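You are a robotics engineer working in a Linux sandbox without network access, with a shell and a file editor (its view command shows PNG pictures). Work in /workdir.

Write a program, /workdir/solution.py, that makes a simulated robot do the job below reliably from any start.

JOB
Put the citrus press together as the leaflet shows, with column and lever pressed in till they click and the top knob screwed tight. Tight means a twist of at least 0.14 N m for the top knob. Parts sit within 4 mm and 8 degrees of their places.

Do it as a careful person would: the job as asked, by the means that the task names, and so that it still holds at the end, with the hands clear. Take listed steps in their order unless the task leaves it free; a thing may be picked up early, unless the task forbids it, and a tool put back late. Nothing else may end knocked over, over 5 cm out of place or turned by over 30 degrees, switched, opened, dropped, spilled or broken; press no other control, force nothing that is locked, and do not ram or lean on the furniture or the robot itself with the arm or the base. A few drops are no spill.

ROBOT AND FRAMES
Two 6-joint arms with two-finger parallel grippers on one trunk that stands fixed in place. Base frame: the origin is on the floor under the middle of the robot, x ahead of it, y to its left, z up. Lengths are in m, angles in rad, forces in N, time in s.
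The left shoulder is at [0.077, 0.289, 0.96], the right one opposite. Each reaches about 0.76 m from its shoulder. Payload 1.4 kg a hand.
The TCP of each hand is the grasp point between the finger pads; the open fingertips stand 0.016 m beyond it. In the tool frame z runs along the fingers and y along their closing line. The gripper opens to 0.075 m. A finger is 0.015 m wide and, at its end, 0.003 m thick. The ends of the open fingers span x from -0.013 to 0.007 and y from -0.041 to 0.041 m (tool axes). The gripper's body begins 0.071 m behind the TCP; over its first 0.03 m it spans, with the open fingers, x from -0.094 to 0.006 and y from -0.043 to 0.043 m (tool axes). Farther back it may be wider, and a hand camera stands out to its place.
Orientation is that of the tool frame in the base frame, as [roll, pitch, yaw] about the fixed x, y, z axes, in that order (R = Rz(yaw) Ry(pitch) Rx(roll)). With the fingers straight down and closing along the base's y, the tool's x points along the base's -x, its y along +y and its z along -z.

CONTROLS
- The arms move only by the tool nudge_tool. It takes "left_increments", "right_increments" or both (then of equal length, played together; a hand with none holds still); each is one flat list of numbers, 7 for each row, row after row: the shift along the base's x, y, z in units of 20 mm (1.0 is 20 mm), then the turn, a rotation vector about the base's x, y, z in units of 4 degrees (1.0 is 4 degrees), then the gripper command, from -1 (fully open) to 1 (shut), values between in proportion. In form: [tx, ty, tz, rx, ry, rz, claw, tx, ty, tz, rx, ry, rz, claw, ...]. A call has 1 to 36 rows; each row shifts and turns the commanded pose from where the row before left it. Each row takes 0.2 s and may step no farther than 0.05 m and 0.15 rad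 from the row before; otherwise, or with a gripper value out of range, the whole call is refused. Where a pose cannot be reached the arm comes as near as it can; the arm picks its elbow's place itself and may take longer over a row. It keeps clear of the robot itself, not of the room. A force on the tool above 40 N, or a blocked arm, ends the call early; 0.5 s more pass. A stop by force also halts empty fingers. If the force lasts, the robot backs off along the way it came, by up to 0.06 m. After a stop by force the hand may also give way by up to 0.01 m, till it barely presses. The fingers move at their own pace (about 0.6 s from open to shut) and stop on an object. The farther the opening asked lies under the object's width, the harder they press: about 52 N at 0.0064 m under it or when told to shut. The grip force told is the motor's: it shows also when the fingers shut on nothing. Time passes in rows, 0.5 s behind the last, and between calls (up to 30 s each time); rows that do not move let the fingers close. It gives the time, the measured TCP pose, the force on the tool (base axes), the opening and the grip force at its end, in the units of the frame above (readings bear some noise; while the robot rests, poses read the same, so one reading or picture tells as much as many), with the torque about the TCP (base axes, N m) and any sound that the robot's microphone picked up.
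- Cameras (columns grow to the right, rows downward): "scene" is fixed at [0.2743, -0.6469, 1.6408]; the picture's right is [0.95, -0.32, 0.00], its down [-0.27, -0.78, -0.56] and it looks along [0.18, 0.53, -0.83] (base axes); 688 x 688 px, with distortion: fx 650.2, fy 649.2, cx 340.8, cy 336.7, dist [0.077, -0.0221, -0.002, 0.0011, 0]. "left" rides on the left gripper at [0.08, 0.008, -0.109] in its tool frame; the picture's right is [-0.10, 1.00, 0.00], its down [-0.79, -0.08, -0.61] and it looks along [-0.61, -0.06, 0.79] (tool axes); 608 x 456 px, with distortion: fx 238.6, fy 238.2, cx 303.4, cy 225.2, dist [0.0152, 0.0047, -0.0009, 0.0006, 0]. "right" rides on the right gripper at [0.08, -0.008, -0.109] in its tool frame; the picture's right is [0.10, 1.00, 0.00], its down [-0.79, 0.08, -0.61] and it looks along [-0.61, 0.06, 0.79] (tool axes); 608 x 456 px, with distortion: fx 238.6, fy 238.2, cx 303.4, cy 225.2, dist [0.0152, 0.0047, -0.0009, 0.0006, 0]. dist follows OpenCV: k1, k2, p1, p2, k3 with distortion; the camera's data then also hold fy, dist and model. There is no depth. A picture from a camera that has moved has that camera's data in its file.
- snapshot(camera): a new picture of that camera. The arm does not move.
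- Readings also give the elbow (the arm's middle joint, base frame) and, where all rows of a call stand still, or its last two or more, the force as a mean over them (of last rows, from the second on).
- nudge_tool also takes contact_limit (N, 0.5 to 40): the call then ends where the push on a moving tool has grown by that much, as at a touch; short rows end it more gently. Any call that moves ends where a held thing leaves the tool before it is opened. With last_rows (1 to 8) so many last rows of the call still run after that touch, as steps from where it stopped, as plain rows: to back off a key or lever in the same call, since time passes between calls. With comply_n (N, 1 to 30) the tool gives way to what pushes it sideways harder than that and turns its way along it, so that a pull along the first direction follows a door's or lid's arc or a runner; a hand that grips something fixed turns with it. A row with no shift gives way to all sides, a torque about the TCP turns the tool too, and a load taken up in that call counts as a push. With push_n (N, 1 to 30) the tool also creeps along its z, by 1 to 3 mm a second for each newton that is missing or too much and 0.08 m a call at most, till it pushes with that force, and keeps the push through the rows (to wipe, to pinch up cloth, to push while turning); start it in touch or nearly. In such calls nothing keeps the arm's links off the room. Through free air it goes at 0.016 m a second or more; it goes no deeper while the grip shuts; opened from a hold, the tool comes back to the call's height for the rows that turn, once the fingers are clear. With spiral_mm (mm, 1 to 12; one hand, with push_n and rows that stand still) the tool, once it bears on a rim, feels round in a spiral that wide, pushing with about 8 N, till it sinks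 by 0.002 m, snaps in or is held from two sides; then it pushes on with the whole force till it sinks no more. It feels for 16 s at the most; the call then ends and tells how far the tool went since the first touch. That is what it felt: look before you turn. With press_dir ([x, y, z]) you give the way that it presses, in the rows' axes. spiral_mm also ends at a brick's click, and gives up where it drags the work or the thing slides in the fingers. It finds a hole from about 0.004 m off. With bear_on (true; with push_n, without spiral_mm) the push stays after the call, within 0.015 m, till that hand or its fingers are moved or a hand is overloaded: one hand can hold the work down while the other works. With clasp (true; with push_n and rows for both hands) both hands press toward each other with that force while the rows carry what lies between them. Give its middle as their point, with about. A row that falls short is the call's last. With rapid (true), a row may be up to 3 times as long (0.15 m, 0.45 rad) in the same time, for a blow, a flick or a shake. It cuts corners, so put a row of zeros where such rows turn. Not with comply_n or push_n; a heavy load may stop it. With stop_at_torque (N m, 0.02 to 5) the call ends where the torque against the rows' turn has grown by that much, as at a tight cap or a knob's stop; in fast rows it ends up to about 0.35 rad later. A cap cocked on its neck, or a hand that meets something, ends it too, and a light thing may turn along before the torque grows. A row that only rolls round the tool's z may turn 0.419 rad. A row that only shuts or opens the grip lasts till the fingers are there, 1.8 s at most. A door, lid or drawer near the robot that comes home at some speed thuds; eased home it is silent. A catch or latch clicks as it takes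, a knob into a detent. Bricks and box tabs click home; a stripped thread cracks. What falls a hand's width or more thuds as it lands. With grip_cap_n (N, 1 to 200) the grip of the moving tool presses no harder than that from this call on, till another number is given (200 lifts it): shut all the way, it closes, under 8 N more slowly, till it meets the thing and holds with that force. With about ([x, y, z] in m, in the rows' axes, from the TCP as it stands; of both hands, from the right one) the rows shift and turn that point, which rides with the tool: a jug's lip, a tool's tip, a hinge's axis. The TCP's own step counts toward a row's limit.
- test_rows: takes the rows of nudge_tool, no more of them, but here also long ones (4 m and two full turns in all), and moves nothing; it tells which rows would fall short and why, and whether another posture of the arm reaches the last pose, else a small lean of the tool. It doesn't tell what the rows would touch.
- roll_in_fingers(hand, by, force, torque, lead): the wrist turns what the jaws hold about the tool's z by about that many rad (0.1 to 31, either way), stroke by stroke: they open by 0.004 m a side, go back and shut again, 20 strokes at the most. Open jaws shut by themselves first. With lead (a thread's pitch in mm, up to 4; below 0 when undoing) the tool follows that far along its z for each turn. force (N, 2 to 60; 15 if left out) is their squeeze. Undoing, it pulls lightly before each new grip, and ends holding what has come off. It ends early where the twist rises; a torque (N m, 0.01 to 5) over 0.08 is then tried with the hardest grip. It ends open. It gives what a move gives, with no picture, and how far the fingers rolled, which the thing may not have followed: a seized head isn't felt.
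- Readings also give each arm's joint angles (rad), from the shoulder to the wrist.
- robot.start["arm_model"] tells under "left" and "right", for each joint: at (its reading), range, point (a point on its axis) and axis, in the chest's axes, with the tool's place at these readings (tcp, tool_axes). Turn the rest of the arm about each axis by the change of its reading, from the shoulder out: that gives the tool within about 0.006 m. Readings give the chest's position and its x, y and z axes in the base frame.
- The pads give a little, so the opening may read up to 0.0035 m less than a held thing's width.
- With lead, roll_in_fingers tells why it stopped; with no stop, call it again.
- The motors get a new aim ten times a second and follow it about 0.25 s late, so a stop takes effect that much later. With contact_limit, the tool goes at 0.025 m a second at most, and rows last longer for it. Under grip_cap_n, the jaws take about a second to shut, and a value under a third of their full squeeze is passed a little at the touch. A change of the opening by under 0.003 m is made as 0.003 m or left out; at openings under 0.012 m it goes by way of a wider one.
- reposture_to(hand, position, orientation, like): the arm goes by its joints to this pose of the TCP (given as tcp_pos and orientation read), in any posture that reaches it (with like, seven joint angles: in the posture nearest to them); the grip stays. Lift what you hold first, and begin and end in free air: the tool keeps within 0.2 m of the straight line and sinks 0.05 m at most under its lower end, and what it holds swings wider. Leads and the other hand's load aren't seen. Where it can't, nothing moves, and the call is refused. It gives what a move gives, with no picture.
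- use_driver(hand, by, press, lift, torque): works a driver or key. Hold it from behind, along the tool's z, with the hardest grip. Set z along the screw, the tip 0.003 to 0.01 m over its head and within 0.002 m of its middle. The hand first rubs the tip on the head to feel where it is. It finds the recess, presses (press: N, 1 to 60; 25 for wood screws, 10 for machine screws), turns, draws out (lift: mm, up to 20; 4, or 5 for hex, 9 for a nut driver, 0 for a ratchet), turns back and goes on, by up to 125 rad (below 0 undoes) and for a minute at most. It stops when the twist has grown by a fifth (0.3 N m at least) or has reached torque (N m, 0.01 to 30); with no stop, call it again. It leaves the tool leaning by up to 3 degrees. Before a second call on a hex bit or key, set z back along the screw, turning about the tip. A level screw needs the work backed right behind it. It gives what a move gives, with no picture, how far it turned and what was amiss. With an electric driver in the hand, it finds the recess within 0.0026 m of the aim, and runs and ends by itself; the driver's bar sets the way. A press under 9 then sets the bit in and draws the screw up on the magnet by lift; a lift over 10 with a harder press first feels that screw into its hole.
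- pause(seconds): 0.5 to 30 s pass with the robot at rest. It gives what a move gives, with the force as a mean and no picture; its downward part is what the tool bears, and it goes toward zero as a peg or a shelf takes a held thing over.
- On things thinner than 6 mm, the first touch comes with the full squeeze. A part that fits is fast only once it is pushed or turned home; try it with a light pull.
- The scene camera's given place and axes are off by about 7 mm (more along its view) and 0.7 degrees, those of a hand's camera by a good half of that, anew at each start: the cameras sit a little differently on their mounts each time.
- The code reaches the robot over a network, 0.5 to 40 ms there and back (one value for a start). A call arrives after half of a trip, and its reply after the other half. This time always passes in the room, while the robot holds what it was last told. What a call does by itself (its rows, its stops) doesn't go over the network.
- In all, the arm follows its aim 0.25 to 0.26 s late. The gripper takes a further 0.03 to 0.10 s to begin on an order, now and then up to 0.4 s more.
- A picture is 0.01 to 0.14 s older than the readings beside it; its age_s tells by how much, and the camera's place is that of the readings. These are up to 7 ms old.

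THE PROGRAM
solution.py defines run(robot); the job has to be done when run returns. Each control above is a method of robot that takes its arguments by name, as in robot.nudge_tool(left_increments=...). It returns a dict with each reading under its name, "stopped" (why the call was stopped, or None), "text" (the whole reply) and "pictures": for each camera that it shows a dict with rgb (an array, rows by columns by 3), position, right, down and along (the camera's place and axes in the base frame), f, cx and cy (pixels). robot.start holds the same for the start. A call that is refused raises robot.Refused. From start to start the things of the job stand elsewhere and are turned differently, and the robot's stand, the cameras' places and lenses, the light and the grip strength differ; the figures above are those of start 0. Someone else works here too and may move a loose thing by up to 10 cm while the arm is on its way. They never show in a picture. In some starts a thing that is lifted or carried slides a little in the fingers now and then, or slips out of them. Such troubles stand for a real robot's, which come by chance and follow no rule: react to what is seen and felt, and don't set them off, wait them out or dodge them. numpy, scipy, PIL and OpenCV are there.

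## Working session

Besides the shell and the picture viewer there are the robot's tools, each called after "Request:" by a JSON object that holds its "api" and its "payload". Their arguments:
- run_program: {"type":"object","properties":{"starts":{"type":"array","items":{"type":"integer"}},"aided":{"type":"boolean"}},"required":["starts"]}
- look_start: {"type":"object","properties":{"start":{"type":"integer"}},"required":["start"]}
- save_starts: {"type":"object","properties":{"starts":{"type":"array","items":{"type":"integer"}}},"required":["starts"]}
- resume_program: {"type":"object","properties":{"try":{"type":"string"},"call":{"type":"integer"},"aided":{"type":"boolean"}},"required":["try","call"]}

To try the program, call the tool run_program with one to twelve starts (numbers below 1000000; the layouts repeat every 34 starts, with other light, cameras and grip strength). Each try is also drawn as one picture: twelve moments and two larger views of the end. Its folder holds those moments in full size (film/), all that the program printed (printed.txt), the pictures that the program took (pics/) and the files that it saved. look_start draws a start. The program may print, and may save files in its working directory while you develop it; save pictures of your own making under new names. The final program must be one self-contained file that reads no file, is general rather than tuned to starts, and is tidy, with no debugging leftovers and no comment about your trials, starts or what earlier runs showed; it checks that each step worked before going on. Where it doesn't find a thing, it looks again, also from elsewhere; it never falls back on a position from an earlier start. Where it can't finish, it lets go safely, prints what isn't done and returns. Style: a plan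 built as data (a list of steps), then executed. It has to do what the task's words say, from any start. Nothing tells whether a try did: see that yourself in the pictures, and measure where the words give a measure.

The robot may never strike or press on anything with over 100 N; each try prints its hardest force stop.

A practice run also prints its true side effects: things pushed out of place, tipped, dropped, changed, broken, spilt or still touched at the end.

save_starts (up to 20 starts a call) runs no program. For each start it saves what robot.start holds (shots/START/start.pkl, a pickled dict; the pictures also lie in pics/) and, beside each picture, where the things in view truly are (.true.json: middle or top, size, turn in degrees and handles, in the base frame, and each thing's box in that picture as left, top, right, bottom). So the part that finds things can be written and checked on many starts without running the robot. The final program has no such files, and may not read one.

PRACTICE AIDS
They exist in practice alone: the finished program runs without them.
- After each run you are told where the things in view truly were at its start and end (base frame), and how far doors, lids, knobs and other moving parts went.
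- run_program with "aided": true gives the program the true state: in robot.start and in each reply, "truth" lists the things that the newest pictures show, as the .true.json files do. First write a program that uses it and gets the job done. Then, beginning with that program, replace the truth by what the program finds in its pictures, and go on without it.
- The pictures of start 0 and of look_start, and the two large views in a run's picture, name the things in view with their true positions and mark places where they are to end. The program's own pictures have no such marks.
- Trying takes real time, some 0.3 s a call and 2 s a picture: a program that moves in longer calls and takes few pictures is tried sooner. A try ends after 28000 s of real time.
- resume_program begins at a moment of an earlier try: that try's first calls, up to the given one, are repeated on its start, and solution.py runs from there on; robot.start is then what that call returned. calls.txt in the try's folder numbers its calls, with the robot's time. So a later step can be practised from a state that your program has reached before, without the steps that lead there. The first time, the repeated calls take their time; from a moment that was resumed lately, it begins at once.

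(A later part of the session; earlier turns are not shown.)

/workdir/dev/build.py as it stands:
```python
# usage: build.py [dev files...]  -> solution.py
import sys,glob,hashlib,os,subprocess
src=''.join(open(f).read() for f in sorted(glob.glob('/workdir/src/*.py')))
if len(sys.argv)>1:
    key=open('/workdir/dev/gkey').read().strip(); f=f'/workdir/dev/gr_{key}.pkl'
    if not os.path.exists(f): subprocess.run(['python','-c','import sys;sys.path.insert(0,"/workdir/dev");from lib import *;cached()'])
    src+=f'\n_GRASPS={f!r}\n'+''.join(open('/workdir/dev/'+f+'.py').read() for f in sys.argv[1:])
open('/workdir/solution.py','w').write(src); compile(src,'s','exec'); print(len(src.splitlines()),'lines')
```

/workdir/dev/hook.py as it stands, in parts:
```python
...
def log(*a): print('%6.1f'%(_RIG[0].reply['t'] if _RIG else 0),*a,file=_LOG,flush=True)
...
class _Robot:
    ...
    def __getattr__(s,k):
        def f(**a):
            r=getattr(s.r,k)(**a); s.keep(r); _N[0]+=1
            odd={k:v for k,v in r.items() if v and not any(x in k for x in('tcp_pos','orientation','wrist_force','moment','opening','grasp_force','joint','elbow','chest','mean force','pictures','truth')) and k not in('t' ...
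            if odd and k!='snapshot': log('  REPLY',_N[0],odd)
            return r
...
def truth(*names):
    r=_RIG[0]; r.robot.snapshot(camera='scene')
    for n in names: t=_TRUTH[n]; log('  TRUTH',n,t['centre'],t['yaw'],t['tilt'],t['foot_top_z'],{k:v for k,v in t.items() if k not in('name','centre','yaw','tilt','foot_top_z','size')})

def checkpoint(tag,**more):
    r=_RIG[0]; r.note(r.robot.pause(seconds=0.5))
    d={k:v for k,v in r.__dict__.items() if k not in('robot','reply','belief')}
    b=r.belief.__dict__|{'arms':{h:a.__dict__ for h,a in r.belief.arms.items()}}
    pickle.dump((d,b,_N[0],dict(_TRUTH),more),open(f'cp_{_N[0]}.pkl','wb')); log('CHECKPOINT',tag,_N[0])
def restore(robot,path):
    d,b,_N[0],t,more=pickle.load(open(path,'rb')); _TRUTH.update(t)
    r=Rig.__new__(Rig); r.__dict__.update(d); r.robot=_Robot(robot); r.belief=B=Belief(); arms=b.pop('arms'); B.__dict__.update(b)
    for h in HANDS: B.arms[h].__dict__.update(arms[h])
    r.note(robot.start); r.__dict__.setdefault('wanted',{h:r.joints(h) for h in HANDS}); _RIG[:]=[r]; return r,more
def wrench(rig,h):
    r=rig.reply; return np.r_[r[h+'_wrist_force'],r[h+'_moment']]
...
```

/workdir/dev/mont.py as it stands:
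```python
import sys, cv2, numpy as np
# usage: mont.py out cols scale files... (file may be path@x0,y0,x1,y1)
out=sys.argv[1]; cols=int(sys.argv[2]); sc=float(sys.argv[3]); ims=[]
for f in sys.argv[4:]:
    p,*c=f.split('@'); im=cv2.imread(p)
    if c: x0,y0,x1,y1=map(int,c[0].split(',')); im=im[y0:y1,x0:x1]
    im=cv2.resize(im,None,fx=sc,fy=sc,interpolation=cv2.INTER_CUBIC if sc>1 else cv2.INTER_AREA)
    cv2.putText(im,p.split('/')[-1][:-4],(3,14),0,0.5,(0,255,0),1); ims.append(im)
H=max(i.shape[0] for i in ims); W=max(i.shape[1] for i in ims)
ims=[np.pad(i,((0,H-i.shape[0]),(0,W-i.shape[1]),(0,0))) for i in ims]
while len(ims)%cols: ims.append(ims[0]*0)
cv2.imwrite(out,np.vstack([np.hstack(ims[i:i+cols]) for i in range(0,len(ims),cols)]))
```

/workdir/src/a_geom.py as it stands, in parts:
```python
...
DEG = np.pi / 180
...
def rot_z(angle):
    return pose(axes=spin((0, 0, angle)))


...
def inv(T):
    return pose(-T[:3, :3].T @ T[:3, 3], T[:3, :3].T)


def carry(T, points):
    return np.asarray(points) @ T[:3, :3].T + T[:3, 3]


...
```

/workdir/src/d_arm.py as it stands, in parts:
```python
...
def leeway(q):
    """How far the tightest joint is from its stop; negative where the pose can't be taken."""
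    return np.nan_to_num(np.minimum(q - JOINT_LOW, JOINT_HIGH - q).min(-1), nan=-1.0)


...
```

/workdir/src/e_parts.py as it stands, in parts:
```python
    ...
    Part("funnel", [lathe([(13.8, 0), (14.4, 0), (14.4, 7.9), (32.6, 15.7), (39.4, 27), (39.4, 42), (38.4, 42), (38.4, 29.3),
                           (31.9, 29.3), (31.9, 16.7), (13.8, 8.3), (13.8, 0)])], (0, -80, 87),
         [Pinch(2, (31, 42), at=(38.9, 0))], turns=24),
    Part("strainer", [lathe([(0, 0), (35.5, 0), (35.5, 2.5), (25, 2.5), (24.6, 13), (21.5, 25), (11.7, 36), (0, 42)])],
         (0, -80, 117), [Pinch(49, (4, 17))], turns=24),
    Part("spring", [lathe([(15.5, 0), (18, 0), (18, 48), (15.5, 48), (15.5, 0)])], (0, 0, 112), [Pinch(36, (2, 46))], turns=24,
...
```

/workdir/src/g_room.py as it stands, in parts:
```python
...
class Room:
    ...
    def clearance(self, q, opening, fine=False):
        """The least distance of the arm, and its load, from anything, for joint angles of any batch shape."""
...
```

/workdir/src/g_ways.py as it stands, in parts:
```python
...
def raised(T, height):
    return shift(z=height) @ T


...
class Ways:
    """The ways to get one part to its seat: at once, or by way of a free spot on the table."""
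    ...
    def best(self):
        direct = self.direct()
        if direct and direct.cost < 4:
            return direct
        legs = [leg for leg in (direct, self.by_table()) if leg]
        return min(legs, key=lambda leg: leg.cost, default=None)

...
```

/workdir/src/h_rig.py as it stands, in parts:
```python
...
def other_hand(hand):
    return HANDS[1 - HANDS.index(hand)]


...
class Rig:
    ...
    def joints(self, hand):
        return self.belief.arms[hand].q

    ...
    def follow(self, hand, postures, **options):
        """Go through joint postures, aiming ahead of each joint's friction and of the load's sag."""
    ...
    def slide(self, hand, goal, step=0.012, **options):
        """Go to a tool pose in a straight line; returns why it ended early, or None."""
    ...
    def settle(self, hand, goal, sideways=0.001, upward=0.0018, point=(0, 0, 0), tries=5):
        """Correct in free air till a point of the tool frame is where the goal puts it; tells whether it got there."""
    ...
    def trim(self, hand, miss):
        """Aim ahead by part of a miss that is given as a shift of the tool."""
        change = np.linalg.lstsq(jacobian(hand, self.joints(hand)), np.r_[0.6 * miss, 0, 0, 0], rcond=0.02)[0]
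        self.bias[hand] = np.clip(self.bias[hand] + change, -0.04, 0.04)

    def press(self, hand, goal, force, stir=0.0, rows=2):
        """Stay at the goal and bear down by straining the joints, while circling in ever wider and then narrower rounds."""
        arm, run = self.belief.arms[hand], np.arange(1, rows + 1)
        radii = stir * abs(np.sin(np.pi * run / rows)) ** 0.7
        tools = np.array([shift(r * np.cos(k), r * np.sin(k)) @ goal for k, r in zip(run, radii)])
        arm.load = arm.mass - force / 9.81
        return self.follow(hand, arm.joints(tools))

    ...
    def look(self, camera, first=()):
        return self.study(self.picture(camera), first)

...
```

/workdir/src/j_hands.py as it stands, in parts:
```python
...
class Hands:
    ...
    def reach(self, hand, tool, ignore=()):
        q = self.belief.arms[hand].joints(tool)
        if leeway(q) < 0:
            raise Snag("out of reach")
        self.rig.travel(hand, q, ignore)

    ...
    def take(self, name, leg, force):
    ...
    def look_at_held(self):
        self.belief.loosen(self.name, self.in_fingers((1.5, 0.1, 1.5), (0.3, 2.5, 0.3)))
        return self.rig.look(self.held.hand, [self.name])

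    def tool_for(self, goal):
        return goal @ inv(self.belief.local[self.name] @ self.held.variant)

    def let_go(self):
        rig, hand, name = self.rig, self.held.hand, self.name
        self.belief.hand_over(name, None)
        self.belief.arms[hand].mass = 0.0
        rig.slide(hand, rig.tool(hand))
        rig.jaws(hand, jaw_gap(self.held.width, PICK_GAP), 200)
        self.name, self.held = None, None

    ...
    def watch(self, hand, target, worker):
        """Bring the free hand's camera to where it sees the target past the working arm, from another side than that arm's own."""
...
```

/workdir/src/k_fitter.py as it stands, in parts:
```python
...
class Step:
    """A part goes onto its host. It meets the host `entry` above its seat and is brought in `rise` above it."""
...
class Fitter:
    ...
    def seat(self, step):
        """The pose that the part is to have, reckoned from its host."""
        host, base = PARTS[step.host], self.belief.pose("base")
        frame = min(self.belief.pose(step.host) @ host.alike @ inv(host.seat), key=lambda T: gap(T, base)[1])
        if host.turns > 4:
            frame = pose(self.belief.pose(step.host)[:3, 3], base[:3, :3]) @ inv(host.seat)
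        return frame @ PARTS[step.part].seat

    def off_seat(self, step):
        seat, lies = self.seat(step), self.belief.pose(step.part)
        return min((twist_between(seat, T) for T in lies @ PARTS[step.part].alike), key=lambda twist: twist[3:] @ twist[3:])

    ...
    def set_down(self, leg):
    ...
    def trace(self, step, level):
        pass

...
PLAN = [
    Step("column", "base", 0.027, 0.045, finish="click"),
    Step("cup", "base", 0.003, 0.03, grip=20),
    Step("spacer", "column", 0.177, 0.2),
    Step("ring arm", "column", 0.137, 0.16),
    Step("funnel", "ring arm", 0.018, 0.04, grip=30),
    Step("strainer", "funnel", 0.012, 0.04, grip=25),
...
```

```bash
cd /workdir; dev/lg 021_start3 "===== col" 200 | grep -v "^ *[0-9.]* best.*cost 0\.[0-3]" | grep -v "z [0-9]*[05] off.*push 0" | cut -c1-135 | head -130
```

```text
 32.1 ===== column
 32.1 best column left cost 0.4 final True w 20 at [ 0. -17. 105.5] pick (-76, -40) place (-79, 50) [486. -28.6] calls 0
 41.8 settle True [-0.3 0.5 -0.4 0.1 0. -0.1] bias [0. 0. 0. 0. 0. 0.] calls 0
 44.5 take column opening 19.6 inhand [ 0. 1.5 1. -1.4 0.2 0.2] F [-1.2 0.8 -2.4] dz 9.3 calls 9
 56.1 watch True [-177.2 -118.1 58.7] calls 1
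 58.3 settle True [ 0.4 0.8 -1.2 0. 0.1 0.1] bias [ 0. -2.6 0.9 -5.4 -4.6 0.5] calls 2
 59.2 z 26 off [-1. 0.5 26.9 0. 0.1 -0.2] F [-0.3 -0.7 -1.8] push 0
 60.1 z 21 off [-0.2 0.5 24.9 -0. 0.1 0.1] F [ 0.7 -0.1 -0.4] push 2
 61.1 z 21 off [-0. -0.3 17.4 0.2 0.2 -0.1] F [ 2.9 -0.9 -0.8] push 3
 63.1 z 0 off [ 0.7 -1.5 2. -0.1 0. -0.1] F [-2.6 1.6 2.8] push 4
 67.4 z 0 off [-0. -0.6 1.6 -0. 0. -0.3] F 
 82.6 settle True [-0.7 -0.5 -0.3 0.1 0.3 -0.1] bias [-2. 1.3 -3.7 1.3 3.2 -1.8] calls 1
 89.0 REPLY 51 {'heard': 'snap'}
 95.1 clicked True
 95.1 TRUTH column [0.486, -0.028, 0.866] -78.0 0 [0.758, 0.974] {}
 96.4 CHECKPOINT column 59
 96.4 ===== cup
 115.5 settle True [-0.2 -0.9 0. -0. 0. -0.2] bias [-1. 4.7 -5.5 -0.5 -3.8 0.3] calls 2
 119.1 take cup opening 54.3 inhand [ 0.1 -1. -3.3 1. -0.1 -0. ] F [ 0.9 1.6 -1.9] dz 15.5 calls 12
 129.6 watch True [-173.8 -207.3 76. ] calls 1
 131.0 settle True [ 0.2 -0.9 -0.1 -0.1 -0. -0.1] bias [-1.3 3.5 -4.1 4. -1.8 -0.6] calls 1
 132.1 z 2 off [ 1. -1.5 2.5 -0.3 -0.1 -0.1] F [-0.6 0.5 -0.1] push 0
 133.0 z 2 off [ 0.1 -0.9 1.4 -0.2 0.1 0.1] F [ 0.1 -1.1 3. ] push 2
 133.9 z 0 off [ 0.6 -1.1 1.6 -0.2 -0.1 0.1] F [1.2 0.4 4.4] push 4
 137.0 z 0 off [ 0.3 0.6 -0.2 0. 0.1 0.2] F 
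 137.0 TRUTH cup [0.408, -0.043, 0.784] 131.0 0 [0.758, 0.81] {}
 138.7 CHECKPOINT cup 88
 138.7 ===== spacer
 138.7 best spacer right cost 0.7 final True w 30 at [-0. 20.5 30. ] pick (19, 55) place (12, 55) [486.4 -28.4] calls 0
 151.9 settle True [-0.4 0.5 1.1 -0. -0.1 -0. ] bias [-2. 1.3 -3.7 1.3 3.2 -1.8] calls 0
 154.8 take spacer opening 29.2 inhand [-0. 1. 0.8 -0.3 0.2 -0. ] F [-2.8 -2.7 -2.1] dz 8.1 calls 10
 164.6 watch True [-63.2 263.1 71.1] calls 1
 167.1 settle True [ 0.2 0.1 1. 0.1 -0.1 -0.1] bias [-1.3 9.5 -0.9 7.2 3.1 -0.2] calls 3
 168.2 z 176 off [ 0. 0.9 176.7 0. -0.1 -0. ] F [ 0.1 0.3 -0.4] push 0
 169.2 z 171 off [ 0.1 -0.7 173.8 -0.1 0. 0.1] F [ 1.1 -0.5 1.9] push 2
 170.1 z 171 off [ -0.5 0.3 166.9 -0.3 0.5 -0.2] F [ 1.7 -0.3 1.7] push 3
 180.2 z 0 off [ 0.9 -0.2 0.4 0.2 -0.3 -0.1] F [-0.3 -0.3 5. ] push 4
 183.3 z 0 off [ 0.9 -0.1 -0.2 0.1 -0.3 -0.3] F 
 183.3 TRUTH spacer [0.486, -0.029, 0.805] -78.0 0 [0.785, 0.825] {}
 184.8 CHECKPOINT spacer 125
 184.8 ===== ring arm
 184.8 best ring arm left cost 1.6 final True w 38 at [ 0. -24. 27.] pick (-94, 50) place (12, 50) [486.4 -28.6] calls 0
 196.3 settle True [-0.5 -0.5 -0.5 -0. 0.1 0. ] bias [-0.8 0.6 1.3 1.5 -2.2 -0.2] calls 0
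 198.9 take ring arm opening 37.5 inhand [ 0. -0.2 -0.2 0.3 -0.3 -0.1] F [-1.1 -0.9 -3.2] dz 6.9 calls 10
 214.0 watch True [ 67.2 -208.7 23.6] calls 1
 215.8 settle True [-0. -0.6 1.4 -0.1 -0.1 -0. ] bias [-0.5 -5.6 17. -7.5 -2.4 0.1] calls 2
 216.9 z 136 off [ 0.5 -0.6 138.2 -0.3 -0.2 0. ] F [ 1.4 -1.9 -1.4] push 0
 217.8 z 131 off [ -0.9 0.5 134.5 0.1 0.1 0. ] F [-1.3 1.9 -2.1] push 2
 218.8 z 131 off [ -0.5 -0.3 125.4 0.4 0.3 -0.1] F [-3.9 7.1 -4.1] push 3
 226.7 z 0 off [-0.6 0.1 0.4 0.1 -0.3 -0.1] F [-0.2 -0.1 4. ] push 4
 230.2 z 0 off [ 0. 0.2 1. 0.4 -2.5 -0.3] F 
 230.2 TRUTH ring arm [0.436, -0.039, 0.837] -78.0 2 [0.821, 0.853] {}
 231.7 CHECKPOINT ring arm 159
 231.7 ===== funnel
 231.7 best funnel right cost 0.8 final True w 2 at [38.9 0. 49. ] pick (53, 20) place (27, 22) [408.4 -45.2] calls 0
 247.8 settle True [-0.4 -0.4 -1.5 -0.2 0.2 0. ] bias [-3. 4.1 -4.3 2.9 3.2 -1. ] calls 2
 251.4 take funnel opening 3.0 inhand [-0.7 -3.9 -0.3 -0.1 -1. 0.3] F [-1.6 -0.9 -3.2] dz 4.1 calls 12
 260.9 watch True [-142.4 232.3 68.6] calls 1
 262.4 settle True [-0.3 -0. -0.1 -0.2 0.1 0. ] bias [-2.5 2.5 -0.8 -2.7 2.2 -1. ] calls 1
 263.3 z 17 off [-1.3 -0.5 14.9 0. 0.2 -0.1] F [-1.9 -0.9 -0.1] push 0
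 264.3 z 12 off [-3.6 -3. 6.6 -0.7 1. -0.1] F [ 0.1 -0.6 -0.5] push 2
 266.1 z 0 off [-0.9 -0.2 -7.3 -0.1 0.7 -0.2] F [0.8 0.4 0.4] push 4
 269.1 z 0 off [-0.5 -0.9 -9.1 -0.1 0.1 0.2] F 
 269.1 TRUTH funnel [0.407, -0.046, 0.836] -21.0 2 [0.813, 0.86] {}
 270.9 CHECKPOINT funnel 189
 270.9 ===== strainer
 270.9 best strainer right cost 2.2 final True w 49 at [ 0. -4. 26.] pick (8, 35) place (27, 35) [408.2 -46. ] calls 0
 285.7 settle True [ 0.6 -0.1 0.5 -0.1 -0.2 -0. ] bias [-2.9 5.5 -5.4 -1.1 2.4 -1.3] calls 0
 288.9 take strainer opening 46.7 inhand [ 0.2 0.4 -1.6 -0.2 -0.2 -0. ] F [ 0. 0.7 -2.7] dz 8.0 calls 10
 288.9 best strainer right cost 0.9 final True w 49 at [ 0.2 -3.6 24.4] pick (8, 35) place (12, 35) [408.2 -46. ] calls 0
 300.2 watch True [-30.6 269.1 68.6] calls 1
 301.6 settle True [ 0.5 -0.1 -0.4 -0.1 -0.1 0.1] bias [-3.1 2.1 -1.5 -4.2 2.1 -2.6] calls 1
 302.5 z 11 off [ 0.8 1. 13.3 0. -0.1 0. ] F [-0.3 -0.8 1.9] push 0
 303.4 z 6 off [-2.4 -1.8 7.1 -0.2 0.5 0.1] F [1. 0.5 0.6] push 2
 304.4 z 6 off [-1.6 -1. 0.8 -0.4 0.7 0.1] F [-1.3 -1. 1.4] push 3
 305.3 z 0 off [-0.8 -0.1 1. -0.2 0.3 0.1] F [-1.9 -2. 5.6] push 4
 308.5 z 0 off [-0.7 0.5 0.2 0.3 -1.4 0.3] F 
 308.5 TRUTH strainer [0.406, -0.045, 0.865] 163.0 2 [0.843, 0.888] {}
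 310.2 CHECKPOINT strainer 217
 310.2 ===== spring
 310.2 best spring left cost 0.4 final True w 36 at [-0. 8. 33.8] pick (-17, 50) place (-77, 50) [486.5 -28.5] calls 0
 324.1 settle True [ 0. 0.3 -0. 0.2 0.1 0. ] bias [-0.2 -3.3 5.8 -5.5 -1.7 1.1] calls 2
 327.8 take spring opening 35.2 inhand [-0.1 -2.2 -1.3 1. 0.3 0.2] F [ 4.4 -1.5 -2.8] dz 9.2 calls 12
 340.0 watch True [-265.5 -39.1 73.8] calls 1
 341.1 settle True [ 0.7 -0.6 0.8 -0. -0.1 -0. ] bias [-0.3 -6.8 6.9 -3.3 0.7 1. ] calls 1
 342.2 z 109 off [ 0.1 -0.6 109.7 0.1 -0. -0.1] F [2.5 0.3 0.2] push 0
 343.2 z 104 off [ 0.7 2.6 103.8 0.7 0.1 0.5] F [ 1.7 -0.1 0.7] push 2
 350.4 z 0 off [-0.1 0.7 0.6 0.1 -0.5 -0.2] F [-0.7 0.2 3.6] push 4
 353.9 z 0 off [ 0.1 0.3 1. 1.3 -0.3 0.1] F 
 353.9 TRUTH spring [0.486, -0.029, 0.877] -13.0 2 [0.852, 0.901] {}
 355.5 CHECKPOINT spring 251
 355.5 ===== head
 355.5 best head right cost 2.5 final True w 40 at [ 0. -25. 31.] pick (103, 25) place (12, 25) [486.5 -28.6] calls 0
 371.8 settle False [ 1.4 -0.7 0.6 -0. -0.1 -0.2] bias [-0.1 1.8 -6.5 0.6 0.5 -2.3] calls 3
 374.8 take head opening 39.8 inhand [ 0.1 -2.3 -0.2 0.2 0.2 0.3] F [-4.6 0.7 -4. ] dz 10.0 calls 13
 374.8 best head right cost 0.7 final True w 40 at [ 0.1 -27.3 30.8] pick (102, 25) place (13, 25) [486.5 -28.5] calls 0
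 388.5 watch True [ -3.6 270.4 73. ] calls 1
 390.4 settle True [-0.3 0.5 -0.2 0.1 -0. -0. ] bias [-0.3 4.6 -7.6 -1.3 -1. -2.6] calls 2
 391.3 z 61 off [-0.5 -0.4 61.8 -0.1 0.1 -0. ] F [ 2.2 1.4 -2.5] push 0
 392.2 z 56 off [-0.1 -0.9 59.1 -0.2 -0. -0.2] F [ 1.3 0.4 -2.3] push 2
 393.2 z 56 off [-0.3 -0.2 52.2 -0.3 0.4 0.1] F [ 0.4 -0.8 -2.3] push 3
 397.5 z 0 off [ 0.6 0.2 0.6 -0.1 -0.1 -0. ] F [1.3 0.1 1.3] push 4
 400.6 z 0 off [ 0.3 0.8 0.5 0.1 -1. -0.2] F 
 400.6 TRUTH head [0.442, -0.045, 0.922] -78.0 1 [0.898, 0.946] {}
 402.2 CHECKPOINT head 286
 402.2 ===== buffer
 402.2 best buffer left cost 1.9 final True w 34 at [-0. 7.5 22.5] pick (-21, 45) place (-78, 45) [486.6 -28.6] calls 0
 415.1 settle True [-0.9 0.1 0.9 0. -0.1 0. ] bias [ 0.6 -4.1 5.3 -1.4 -1. 1.6] calls 1
 418.6 take buffer opening 32.2 inhand [ 0. 1.6 0.1 0.7 -0.3 -0.2] F [ 5. -2.4 -2.6] dz 5.6 calls 11
 418.6 best buffer left cost 0.6 final True w 34 at [ 0. 9.1 22.6] pick (-22, 45) place (-78, 44) [486.6 -28.5] calls 0
 430.1 watch True [ -22.3 -210.6 59.4] calls 1
 434.2 settle True [ 0.8 -0.5 -0.7 -0.1 0. 0.2] bias [ 1.2 -1.5 4.3 1.7 -2.3 0.9] calls 5
 435.1 z 16 off [ 0.2 -1.1 16.3 -0.4 -0.2 0. ] F [ 2.3 -0.5 1.7] push 0
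 436.1 z 11 off [-0.3 0.7 14.9 -0.1 -0. -0.3] F [-0.9 -0.3 1.5] push 2
 437.0 z 11 off [-0.8 -1. 3.6 0.6 0.8 -0.2] F [ 0.2 0.6 -0.1] push 3
 438.6 z 0 off [ 1.1 -0.3 0.5 -0.1 -0.3 0.1] F [ 0.6 -0.1 5.5] push 4
 442.1 z 0 off [ 0.4 0.1 0.2 0.4 -1.3 -0.2] F 
 442.1 TRUTH buffer [0.486, -0.029, 0.953] -168.0 1 [0.945, 0.962] {}
 443.5 CHECKPOINT buffer 320
```

```bash
cd /workdir; W=100 dev/lg 021_start8 "===== ring"; tail -9 runs/021_start8/moves.txt | sed -E 's/  +/ /g' | cut -c1-170; python dev/mont.py v/a.png 2 0.55 $(ls runs/021_start8/o/*.jpg | tail -2) runs/021_start8/film/11*@150,100,600,400 runs/021_start3/film/11*@150,100,600,500
```

```text
 188.8 ===== ring arm
 188.8 best ring arm left cost 2.8 final True w 7 at [-37.5 -86. 24. ] pick (-91, 45) place (9, 45) [519.4 -66.4] calls 0
 188.8 REPLY 137 {'stops so far': 1}
 193.3 REPLY 138 {'stops so far': 1}
 194.2 REPLY 139 {'stops so far': 1}
 197.4 look 140 left bas:0.76/2.6 rin:0.84/0.7 cup:0.63/0.4 buf:0.85/3.7 spr:0.52/0.3 lev:0.51/0.5 k
 197.4 REPLY 141 {'stops so far': 1}
 198.9 look 142 left buf:0.72/3.9 rin:0.84/0.8 bas:0.74/0.7 cup:0.70/0.2 spr:0.62/0.4 kno:0.58/0.3 l
 198.9 REPLY 143 {'stops so far': 1}
 200.4 REPLY 144 {'stops so far': 1}
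 201.1 REPLY 145 {'stops so far': 1}
 201.9 REPLY 146 {'stops so far': 1}
 202.6 settle False [ 8.2 -0.2 13.2 -1.1 -2. 0.5] bias [ -3.9 28.7 23.6 -13.7 11.6 8.5] calls 3
 202.6 REPLY 147 {'stops so far': 1}
137 137 r 19 [-0.352 -0.459 1.953 1.37 -0.016 -0.025] dq [ 5.8 -7. -60.8 26.6 1.9 9.1] F [ 0.3 1. -0.9 -0. -0. -0. ] op 44.0 
138 138 l 1 [-0.386 0.553 1.18 0.455 -0.413 0.282] dq [-3.1 7.4 -5.5 3.9 -9.7 4. ] F [1.4 0. 0.6 0. 0. 0. ] op 20.5 
139 139 l 13 [-0.063 1.159 0.743 1.24 -0.774 1.518] dq [ 2. 9.7 -12.2 18.6 -4.4 15.3] F [ 5.9 0.2 -0.6 0.1 0.1 0. ] op 20.5 
141 141 l 3 [-0.055 1.212 0.777 1.147 -0.779 1.53 ] dq [-3.3 7.4 -6.6 13.5 2. 5.9] F [-5.3 -0.6 1.4 0. -0. 0. ] op 20.5 
143 143 l 3 [-0.058 1.221 0.805 1.092 -0.78 1.514] dq [ -4.2 29.9 10.1 -10.5 8.7 6.1] F [ 6.9 1.5 3.2 0.1 0.1 -0. ] op 20.8 
144 144 l 1 [-0.059 1.221 0.805 1.094 -0.78 1.514] dq [-5.8 41.2 12.7 1.8 13.9 16.8] F [ 5.1 1.2 6.5 0. 0.1 -0.1] op 20.8 
145 145 l 1 [-0.058 1.236 0.78 1.117 -0.785 1.524] dq [ -9. 38.1 40.9 -15.9 20.5 10.8] F [-8.3 1.1 6.8 0. 0. -0. ] op 20.5 
146 146 l 1 [-0.058 1.222 0.809 1.088 -0.792 1.516] dq [-11.3 56.2 26.8 -1.6 32.4 13.3] F [ 6.4 2.2 7.6 0.1 0.1 -0. ] op 20.5 
147 147 l 1 [-0.056 1.262 0.811 1.076 -0.794 1.524] dq [-12.9 16.4 24.7 10.3 34.1 5.4] F [-6. 1.4 6. -0. -0.1 0. ] op 0.0 [ WARN:0@0.020] global loadsave.cpp:275 findDecoder imread_('runs/021_start8/film/11*'): can't open/read file: check file path/integrity
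Traceback (most recent call last):
  File "/workdir/dev/mont.py", line 6, in <module>
    if c: x0,y0,x1,y1=map(int,c[0].split(',')); im=im[y0:y1,x0:x1]
                                                   ~~^^^^^^^^^^^^^
TypeError: 'NoneType' object is not subscriptable
```

View /workdir/v/a.png

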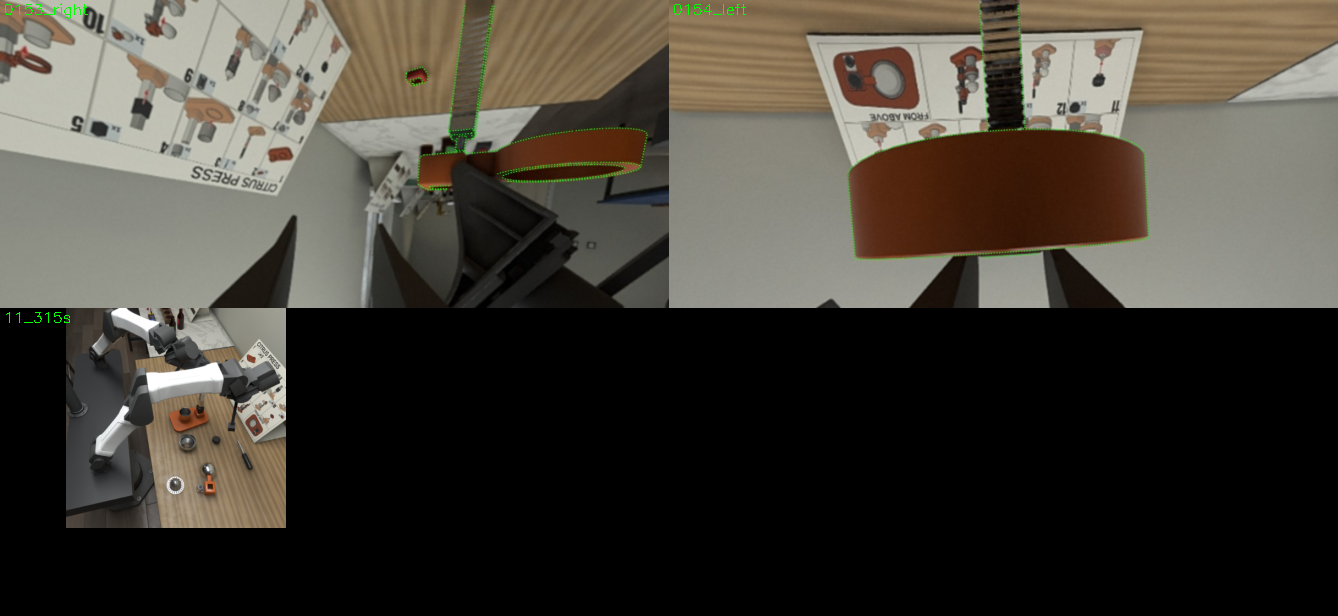

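```bash
cd /workdir; grep -n "stopped" runs/021_start8/log.txt | cut -c1-330; grep -B3 -A2 "stopped" runs/021_start8/moves.txt | sed -E 's/  +/ /g' | cut -c1-190; python dev/mont.py v/a.png 2 0.55 $(ls runs/021_start8/o/*.jpg | tail -2) $(ls runs/021_start8/film/11*) $(ls runs/021_start3/film/11*)
```

```text
35:  95.3   REPLY 57 {'stopped': 'stopped in row 2 (right hand): the arm was blocked; the commanded pose is now the measured one', 'stops so far': 1, 'stopped in row 2 (right hand)': 'the arm was blocked; the commanded pose is now the measured one'}
54 54 r 2 [ 0.483 0.618 1.07 0.883 -0.004 0.001] dq [ 0.4 150.9 96. 185.5 3.5 -3.1] F [-1.9 -0.8 23.3 -0.1 0. -0.1] op 6.5 
55 55 r 2 [ 0.486 0.632 1.069 0.887 -0.007 0.002] dq [ 0. 151.4 111.9 202.6 -0.3 -3.8] F [-0.8 -1.2 24.7 0. 0. 0. ] op 6.7 
56 56 r 2 [ 0.487 0.634 1.071 0.886 -0.007 0.002] dq [ -2.3 162.8 123.9 223.4 -0.6 -4.4] F [ 1.7 0.6 27.6 0. 0.1 -0. ] op 6.7 
57 57 r 2 [ 0.485 0.606 1.075 0.862 -0.009 0.003] dq [ -2.1 209.8 135.6 267.4 0.6 -4.8] F [-0.1 0. 5.6 0.1 -0.1 -0. ] op 6.7 stopped in row 2 (right hand): the arm was blocked; the comm
58 58 r 2 [ 0.487 0.625 1.067 0.884 -0.004 0.001] dq [ -1.4 116.4 77.4 155.4 1.3 -2.3] F [-3.5 -2.2 22.8 0.1 -0. -0.1] op 6.7 
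59 59 r 2 [ 0.486 0.626 1.048 0.89 -0.008 0.004] dq [-2.7 42.3 46.6 77.8 -2.4 -4.7] F [-2. -1.4 9.4 0.1 -0.1 -0. ] op 6.7 
```

View /workdir/v/a.png

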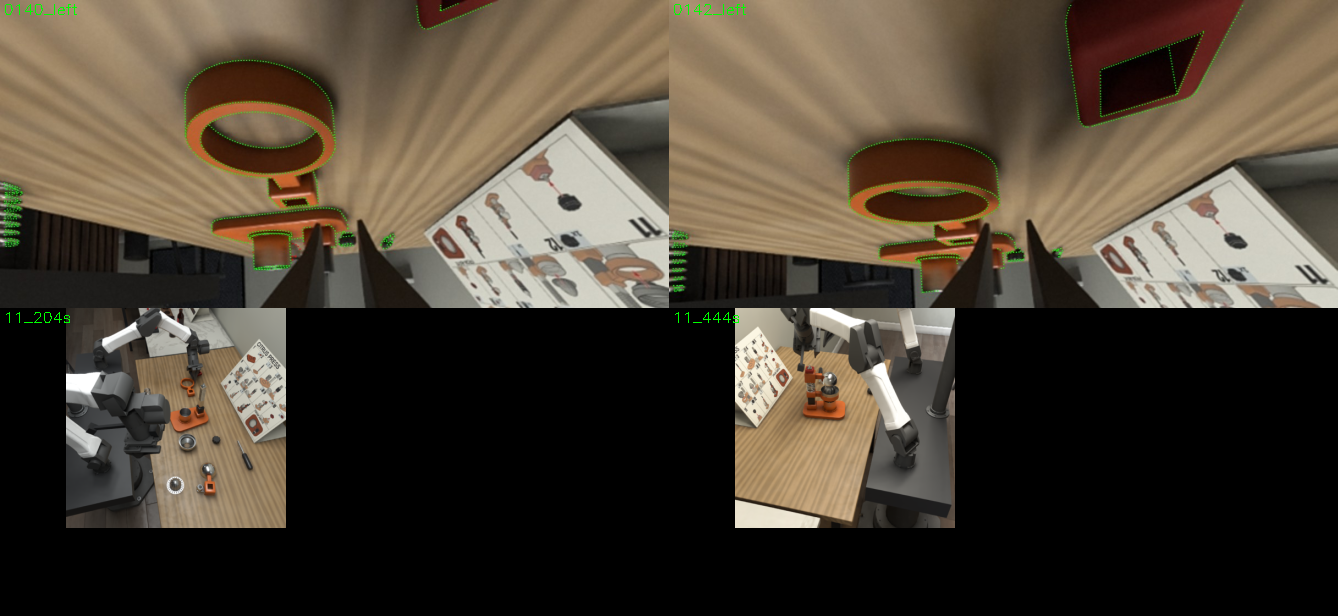

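```bash
cd /workdir; dev/lg 021_start8 "===== col" 22 | cut -c1-140; awk '$1>=26 && $1<=53' runs/021_start8/moves.txt | sed -E 's/  +/ /g' | cut -c1-150 | grep -v "^4[0-4]"; dev/lg 021_start7 "===== col" 200 | grep "take\|TRUTH\|REPLY\|False\|0 off.*F $" | cut -c1-130
```

```text
 32.6 ===== column
 32.6 best column left cost 0.7 final True w 20 at [ 0. -19. 108.8] pick (-89, -25) place (6, 65) [519.5 -66.7] calls 0
 42.2 settle True [-0.3 -0.4 1. 0.2 0.1 -0.1] bias [0. 0. 0. 0. 0. 0.] calls 0
 44.7 take column opening 19.7 inhand [-0. 1.1 -0.5 -0.1 0.2 0. ] F [ 0.4 -0.5 -4.3] dz 9.6 calls 9
 44.7 best column left cost 0.1 final True w 20 at [ -0. -17.9 108.3] pick (-90, -25) place (6, 65) [519.5 -66.7] calls 0
 58.4 watch True [ 6.6 -219.2 21.5] calls 1
 62.8 settle False [-0.1 2.3 -3.3 0.2 0.3 -0.1] bias [ 1.9 1. 2. -17.4 3.7 1.5] calls 5
 63.7 z 26 off [ 0.6 -0.4 28.1 -0.2 -0.3 -0.1] F [-1.3 0.8 -1.9] push 0
 64.6 z 21 off [-1.1 -0.4 24.5 -0.1 0.1 -0.1] F [ 0.7 1.4 -1.7] push 2
 65.6 z 21 off [-0.7 -0.2 17.2 -0.1 0.4 0.2] F [ 0. 0.8 -0.9] push 3
 66.7 z 0 off [-0.5 -1.3 1.1 -0.1 -0. -0.4] F [-4.2 4.7 -0.2] push 0
 67.6 z 0 off [ 1.7 0.5 2.6 -0.2 -0.2 -0.1] F [-2.4 1.9 5.5] push 4
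 70.7 z 0 off [ 0.4 0.1 1.6 0. 0.1 -1.2] F 
 85.1 settle True [ 0.4 0.9 -0.8 -0.1 0.4 0.1] bias [0. 0. 0. 0. 0. 0.] calls 0
 85.1 REPLY 46 {'heard': 'snap'}
 95.3 REPLY 57 {'stopped': 'stopped in row 2 (right hand): the arm was blocked; the commanded pose is now the measured one', 'stops so far':
 96.5 REPLY 58 {'stops so far': 1}
 97.9 REPLY 59 {'stops so far': 1}
 99.0 REPLY 60 {'stops so far': 1}
 100.2 REPLY 61 {'stops so far': 1}
 101.5 REPLY 62 {'stops so far': 1}
 102.9 clicked False
26 26 l 1 [-0.876 0.8 1.377 0.152 0.87 -0.549] dq [ 0.5 -7.8 -12.7 -42.7 24.2 3.7] F [-1.3 2. -2.6 0. 0. -0. ] op 19.7 
27 27 l 1 [-0.877 0.799 1.372 0.149 0.872 -0.547] dq [ 4.2 -9.2 -14. -43.7 22.1 4.2] F [ 1.5 -1.6 -0.4 0.1 0.1 -0.1] op 19.7 
28 28 l 1 [-0.873 0.801 1.366 0.147 0.87 -0.544] dq [ 2.4 -11.7 -7.2 -45.3 18.9 0.2] F [-1.4 1.6 -1.8 -0. 0.1 0. ] op 19.7 
29 29 l 1 [-0.877 0.801 1.374 0.138 0.871 -0.552] dq [ 3.8 -17.8 -7.9 -38.6 18. 0. ] F [-2.8 4.4 -3.1 -0. -0. -0. ] op 19.7 
30 30 l 1 [-0.871 0.798 1.387 0.133 0.865 -0.545] dq [ 1.1 -18. -22.1 -22.8 21.3 1.9] F [-3.3 4.9 -2.6 -0.1 0. -0.1] op 19.7 
31 31 l 2 [-0.875 0.799 1.387 0.121 0.871 -0.545] dq [ 0.4 -3.4 -18.5 -28. 22.2 -3.2] F [-1.3 0.8 -1.9 0. 0.1 0. ] op 19.7 
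32 32 l 2 [-0.875 0.806 1.384 0.129 0.867 -0.55 ] dq [ 1.1 1. -4.7 -10.5 8.6 0.2] F [ 0.7 1.4 -1.7 0.1 -0. -0. ] op 19.7 
33 33 l 2 [-0.873 0.823 1.381 0.127 0.865 -0.557] dq [ 1.3 -2. 8.6 -18.6 5.9 13.1] F [ 0. 0.8 -0.9 0. -0.1 0. ] op 19.7 
34 34 l 3 [-0.875 0.843 1.418 0.048 0.865 -0.543] dq [ 1.8 -6. -9.8 -37.1 26.7 1.5] F [-4.2 4.7 -0.2 -0.1 0.1 -0. ] op 19.7 
35 35 l 2 [-0.871 0.844 1.421 0.047 0.864 -0.541] dq [-1.2 23.7 4.8 9.1 -0. -7.2] F [-2.4 1.9 5.5 0.1 0.1 0. ] op 19.7 
36 36 l 1 [-0.873 0.841 1.418 0.051 0.863 -0.543] dq [ 3.6 2.9 4. -22.7 9.3 0.4] F [ 3. -3.4 -1.4 0. 0.1 0.1] op 19.7 
37 37 l 1 [-0.872 0.844 1.419 0.034 0.872 -0.54 ] dq [ 3.3 0.2 3.5 -5.3 1.2 -1.9] F [-0.4 0. 0.3 0. 0.1 -0. ] op 33.5 
38 38 l 4 [-0.962 0.712 1.546 0.105 0.944 -0.636] dq [ -6. -11. 5. 5.2 7.9 -5.3] F [ 1.4 -1.6 -0.8 -0.1 -0. -0. ] op 33.5 
45 45 r 3 [ 0.485 0.63 1.022 0.92 -0.005 0.003] dq [ 2.4 -18.1 22.9 -19.4 -7.6 1.4] F [ 3.7 1.9 1.9 -0. 0.1 0. ] op 21.9 
46 46 r 1 [ 0.485 0.609 1.046 0.888 -0.008 0.002] dq [ 2.4 3.5 -1.2 13. -4.7 3.2] F [3.5 0.3 2.1 0. 0. 0. ] op 6.5 
47 47 r 2 [ 0.485 0.612 1.042 0.892 -0.007 0.001] dq [ 2.9 12.8 21.4 19.8 -4.4 1.8] F [ 1. -0.2 3.1 0. 0. 0. ] op 6.5 
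48 48 r 2 [ 0.487 0.606 1.056 0.881 -0.008 0.003] dq [ 1.1 36.9 22.6 55.1 -3.2 0.9] F [ 3.8 1.5 7.8 -0. 0.1 0. ] op 6.5 
49 49 r 2 [ 0.485 0.609 1.056 0.882 -0.007 0.001] dq [ 1. 63. 34.4 79.2 -1.9 0.2] F [ 0. -0.1 9.4 0. 0. 0. ] op 6.5 
50 50 r 2 [ 0.485 0.609 1.06 0.88 -0.006 0.001] dq [ 2. 82.7 45.8 102.9 -3.1 1.1] F [-0.1 0.1 12.2 -0. 0.1 0. ] op 6.5 
51 51 r 2 [ 0.487 0.614 1.051 0.891 -0.009 0.001] dq [ 0.8 96.4 69.2 114.3 -1.5 2.1] F [ 1.7 0.9 17.5 -0. 0.1 0. ] op 6.5 
52 52 r 2 [ 0.486 0.609 1.065 0.882 -0.009 0.004] dq [ -0.3 119.1 70.7 145. 2.8 0.1] F [-0.8 0.2 18.4 -0. 0.1 0. ] op 6.5 
53 53 r 2 [ 0.487 0.613 1.065 0.884 -0.008 0.002] dq [ -1.6 136.3 85.3 163.7 5.9 -2.6] F [-3.1 -2. 20. -0. 0. -0. ] op 6.5 
 46.1 take column opening 19.6 inhand [ 0. 1. -2.1 -0.8 -0.1 0. ] F [ 1.2 -2. -4.2] dz 8.5 calls 11
 63.7 settle False [-1.1 -0.5 0.7 0.1 0.1 -0.4] bias [ 0.5 -0.2 -2. -12.2 -1.2 1.1] calls 5
 73.3 z 0 off [ 0.3 -0.3 1.2 -0. -0.1 -0.2] F 
 91.5 REPLY 56 {'heard': 'snap'}
 97.4 TRUTH column [0.326, -0.193, 0.866] -92.0 0 [0.758, 0.974] {}
 109.0 settle False [ 0.8 1. 1. -0. -0.2 -0. ] bias [ 1.4 3.9 -15.3 3.9 -0.2 2. ] calls 3
 112.5 take cup opening 54.5 inhand [-0.1 2.9 2. -0.4 0.1 0. ] F [ 7.6 1.7 -1.7] dz 7.6 calls 12
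 132.7 z 0 off [ 0.4 -0.4 -0.2 0.6 -0.5 0.6] F 
 132.7 TRUTH cup [0.406, -0.195, 0.784] -151.0 0 [0.758, 0.81] {}
 148.7 take spacer opening 29.3 inhand [ 0. -0.9 1.9 0. -0.2 0. ] F [ 0.5 0. -4.8] dz 7.9 calls 11
 178.7 z 0 off [ 0.1 0.4 -0.1 -0.4 -0.3 0.5] F 
 178.7 TRUTH spacer [0.326, -0.193, 0.805] 179.0 0 [0.785, 0.825] {}
 196.4 take ring arm opening 7.8 inhand [-0. 0.4 -0.4 -0.3 0.2 0.9] F [-0.6 -0.2 -3.5] dz 13.7 calls 12
 224.3 z 0 off [-0.6 0.1 0.3 -0.1 2.2 0.3] F 
 224.3 TRUTH ring arm [0.376, -0.195, 0.837] 88.0 2 [0.821, 0.853] {}
 245.6 take funnel opening 3.2 inhand [-0.8 4.1 -0.4 -0.3 -0.8 -0.4] F [-0.2 0. -0.6] dz 3.5 calls 10
 266.1 z 0 off [-1.3 -0.8 -9.1 -0.2 -0. 0.1] F 
 266.1 TRUTH funnel [0.405, -0.196, 0.837] 108.0 2 [0.814, 0.859] {}
 289.8 take strainer opening 47.6 inhand [-0.2 -1.9 -2.3 -0.9 0.2 -0. ] F [ 0.4 -1. -1.6] dz 2.8 calls 11
 309.4 z 0 off [0.3 1.2 0.1 0.2 1.4 0.3] F 
 309.4 TRUTH strainer [0.405, -0.195, 0.865] -1.0 2 [0.844, 0.887] {}
 331.0 take spring opening 34.7 inhand [ 0.1 0.1 -0.1 -0.6 0.7 -0.1] F [-2. 2.6 -0.8] dz 5.7 calls 13
 359.6 z 0 off [-0.1 -0.1 1.1 0.7 1.3 0.4] F 
 359.6 TRUTH spring [0.326, -0.193, 0.877] 77.0 2 [0.852, 0.901] {}
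 380.4 take head opening 15.7 inhand [ 0.1 1.1 -0.7 0.4 0. -0.1] F [ 1.9 -0.6 -3.6] dz 11.2 calls 10
 406.0 z 0 off [-0.5 -0.3 0.7 -0.5 1.4 0.3] F 
 406.0 TRUTH head [0.372, -0.187, 0.922] 88.0 1 [0.898, 0.946] {}
 426.1 take buffer opening 32.3 inhand [ 0.1 1. 2.1 1.8 -0.1 0.2] F [-1.7 -0.7 -0.6] dz 8.5 calls 13
 451.0 z 0 off [ 0.7 -0.3 -0.1 -0.2 0.9 -0.3] F 
 451.0 TRUTH buffer [0.326, -0.193, 0.953] 88.0 1 [0.945, 0.962] {}
```

```bash
cd /workdir; python - <<'E'
p='src/e_parts.py'; s=open(p).read()
s=s.replace("(0, -80, 87)","(0, -80, 78)").replace("(0, -80, 117)","(0, -80, 108)")
open(p,'w').write(s)
p='src/k_fitter.py'; s=open(p).read()
s=s.replace('Step("funnel", "ring arm", 0.018, 0.04, grip=30)','Step("funnel", "ring arm", 0.022, 0.045, grip=30)')
open(p,'w').write(s)
p='dev/hook.py'; s=open(p).read()
s=s.replace("k not in('t','text')}","k not in('t','text','stops so far') and not k.startswith('stopped in')}")
open(p,'w').write(s)
E
cat > dev/e9.py <<'E'
def run(robot):
    rig,more=restore(robot,'/workdir/runs/021_start3/cp_320.pkl'); B=rig.belief; F=Fitter(rig,more['area']); step=PLAN[9]; H=F.hands; name='knob'
    while True:
        leg=Ways(B,name,F.seat(step),step.rise,F.area,H.held).best()
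        if not H.held: H.take(name,leg,200)
        elif leg.final: break
        else: F.set_down(leg)
    hand=leg.hand; helper=other_hand(hand); turn=inv(F.seat(step))@leg.goal
    at=lambda h,a=0:H.tool_for(raised(F.seat(step)@turn@rot_z(a),h))
    room=rig.room(hand,['knob'],True)
    A=np.arange(-120,121,5); q=room.arm.joints(np.array([at(0.005,a*DEG) for a in A])); ok=leeway(q)>0.08; ok[ok]=room.clearance(q[ok],0.05,True)>0.003
    print(A[ok]); a0=A[ok].max()*DEG; a1=A[ok].min()*DEG
    H.reach(hand,at(0.03,a0)); H.look_at_held(); rig.slide(hand,at(0.02,a0))
    H.watch(helper,carry(F.seat(step),(0,0,0.015)),hand)
    rig.look(helper,[name,'column']); rig.look(hand,[name,'column'])
    rig.settle(hand,at(0.015,a0),point=B.local[name][:3,3]); checkpoint('above',area=F.area,leg=H.held.__dict__,turn=turn,a=(a0,a1))
    rig.slide(hand,at(0.011,a0),0.002); F.trace(step,0.011); truth('knob')
    for f in (2,3,3,4,5):
        rig.trim(hand,-F.off_seat(step)[:3]*(1,1,0)); rig.press(hand,at(F.off_seat(step)[2]-0.001,a0),f); F.trace(step,0); truth('knob')
    checkpoint('on',area=F.area,leg=H.held.__dict__,turn=turn,a=(a0,a1))
    for a in np.linspace(a0,a1,5)[1:]:
        arm=B.arms[hand]; arm.load=arm.mass-3/9.81; h=F.off_seat(step)[2]-0.001
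        rig.follow(hand,arm.joints(np.array([at(h,x) for x in np.linspace(a+(a0-a1)/4,a,6)[1:]]))); F.trace(step,0); truth('knob'); log(wrench(rig,hand)[3:]*100)
    rig.look(helper,[name,'column'])
    H.let_go(); truth('knob'); rig.look(helper,[name,'column']); checkpoint('off',area=F.area,leg=leg.__dict__,turn=turn,a=(a0,a1))
E
python dev/build.py hook e9
```

```text
1786 lines
```

Request:
{"api": "resume_program", "payload": {"try": "021_start3", "call": 320, "aided": true}}

```text
start 3: the program crashed; ended at 461 s after 11 calls; force stops 0; side effects: press knob is still touched; picture: runs/022_start3/film.png
truly, at the start (base frame, m): press base middle [0.432, -0.039, 0.762], turned -79.0 degrees; juice cup middle [0.432, -0.217, 0.766], turned 128.0 degrees; square spacer middle [0.46, 0.1, 0.76], turned -71.0 degrees; ring arm middle [0.384, 0.249, 0.753], turned 176.0 degrees; juice funnel middle [0.257, -0.044, 0.761], turned 10.0 degrees; strainer cone middle [0.542, -0.185, 0.76], turned 159.0 degrees; return spring middle [0.619, 0.085, 0.764], turned 47.0 degrees; press head middle [0.413, -0.349, 0.762], turned 12.0 degrees; rubber buffer middle [0.537, 0.166, 0.748], turned -112.0 degrees; square column middle [0.272, 0.222, 0.75], turned 104.0 degrees; top knob middle [0.249, -0.24, 0.752], turned 52.0 degrees; press lever middle [0.539, -0.325, 0.751], turned -166.0 degrees
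truly, at the end (base frame, m): press base middle [0.432, -0.039, 0.762], turned -78.0 degrees; juice cup middle [0.408, -0.043, 0.784], turned 131.0 degrees; square spacer middle [0.486, -0.029, 0.805], turned -78.0 degrees; ring arm middle [0.436, -0.039, 0.837], turned -78.0 degrees; juice funnel middle [0.406, -0.046, 0.837], turned -20.0 degrees; strainer cone middle [0.407, -0.045, 0.866], turned 163.0 degrees; return spring middle [0.486, -0.029, 0.876], turned -13.0 degrees; press head middle [0.442, -0.046, 0.922], turned -78.0 degrees; rubber buffer middle [0.486, -0.029, 0.953], turned -168.0 degrees; square column middle [0.486, -0.028, 0.866], turned -78.0 degrees; top knob middle [0.249, -0.239, 0.808], turned 52.0 degrees; press lever middle [0.539, -0.325, 0.751], turned -166.0 degrees
[-30 -25 -20 -15 -10  -5   0   5  10  15  20  25  30  35  40  45  50]
Traceback (most recent call last):
  File "solution.py", line 1774, in run
    H.reach(hand,at(0.03,a0)); H.look_at_held(); rig.slide(hand,at(0.02,a0))
    ~~~~~~~^^^^^^^^^^^^^^^^^^
  File "solution.py", line 1422, in reach
    raise Snag("out of reach")
<run_path>.Snag: out of reach
```

```bash
cd /workdir; W=80 dev/lg 022 | cut -c1-150
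```

```text
 443.5 best knob left cost 1.0 final True w 36 at [ 0. -4. 29.] pick (-68, 35) place (-48, 35) [486.6 -28.5] calls 0
 455.2 look 324 left lev:0.60/0.7 kno:0.42/0.7
 457.0 look 326 left kno:0.52/0.5 lev:0.60/0.7
 459.0 settle True [-0.1 0.8 0.2 0.3 0.1 -0. ] bias [ 1.8 -2.5 5.6 -1.9 -1. 1.9] calls 1
 461.4 look 331 left kno:0.58/0.6 lev:0.57/1.5
 461.4 take knob opening 35.0 inhand [-0. -0.6 -0.6 0.5 0.1 0. ] F [-0.1 -0.1 -1.4] dz 9.2 calls 11
 461.4 best knob left cost 0.0 final True w 36 at [-0. -4.6 28.4] pick (-68, 34) place (-48, 35) [486.6 -28.6] calls 0
```

```bash
cd /workdir; sed -i 's/ok=leeway(q)>0.08;/ok=(leeway(q)>0.08)\&(leeway(room.arm.joints(np.array([at(0.03,a*DEG) for a in A])))>0.08);/' dev/e9.py; python dev/build.py hook e9
```

```text
1786 lines
```

Request:
{"api": "resume_program", "payload": {"try": "021_start3", "call": 320, "aided": true}}

```text
start 3: the program ran to its end; ended at 489 s after 44 calls; force stops 0; side effects: none; picture: runs/023_start3/film.png
truly, at the start (base frame, m): press base middle [0.432, -0.039, 0.762], turned -79.0 degrees; juice cup middle [0.432, -0.217, 0.766], turned 128.0 degrees; square spacer middle [0.46, 0.1, 0.76], turned -71.0 degrees; ring arm middle [0.384, 0.249, 0.753], turned 176.0 degrees; juice funnel middle [0.257, -0.044, 0.761], turned 10.0 degrees; strainer cone middle [0.542, -0.185, 0.76], turned 159.0 degrees; return spring middle [0.619, 0.085, 0.764], turned 47.0 degrees; press head middle [0.413, -0.349, 0.762], turned 12.0 degrees; rubber buffer middle [0.537, 0.166, 0.748], turned -112.0 degrees; square column middle [0.272, 0.222, 0.75], turned 104.0 degrees; top knob middle [0.249, -0.24, 0.752], turned 52.0 degrees; press lever middle [0.539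, -0.325, 0.751], turned -166.0 degrees
truly, at the end (base frame, m): press base middle [0.432, -0.039, 0.762], turned -78.0 degrees; juice cup middle [0.408, -0.043, 0.784], turned 131.0 degrees; square spacer middle [0.486, -0.029, 0.805], turned -78.0 degrees; ring arm middle [0.436, -0.039, 0.837], turned -78.0 degrees; juice funnel middle [0.407, -0.046, 0.837], turned -20.0 degrees; strainer cone middle [0.407, -0.045, 0.866], turned 163.0 degrees; return spring middle [0.486, -0.029, 0.876], turned -13.0 degrees; press head middle [0.442, -0.046, 0.922], turned -78.0 degrees; rubber buffer middle [0.486, -0.029, 0.953], turned -168.0 degrees; square column middle [0.486, -0.028, 0.866], turned -78.0 degrees; top knob middle [0.486, -0.028, 0.982], turned 54.0 degrees; press lever middle [0.539, -0.325, 0.751], turned -166.0 degrees; press leaflet middle [0.769, -0.062, 0.873], turned -90.0 degrees
[-50 -45 -40 -35 -30 -25 -20 -15 -10  -5   0   5  10]
```

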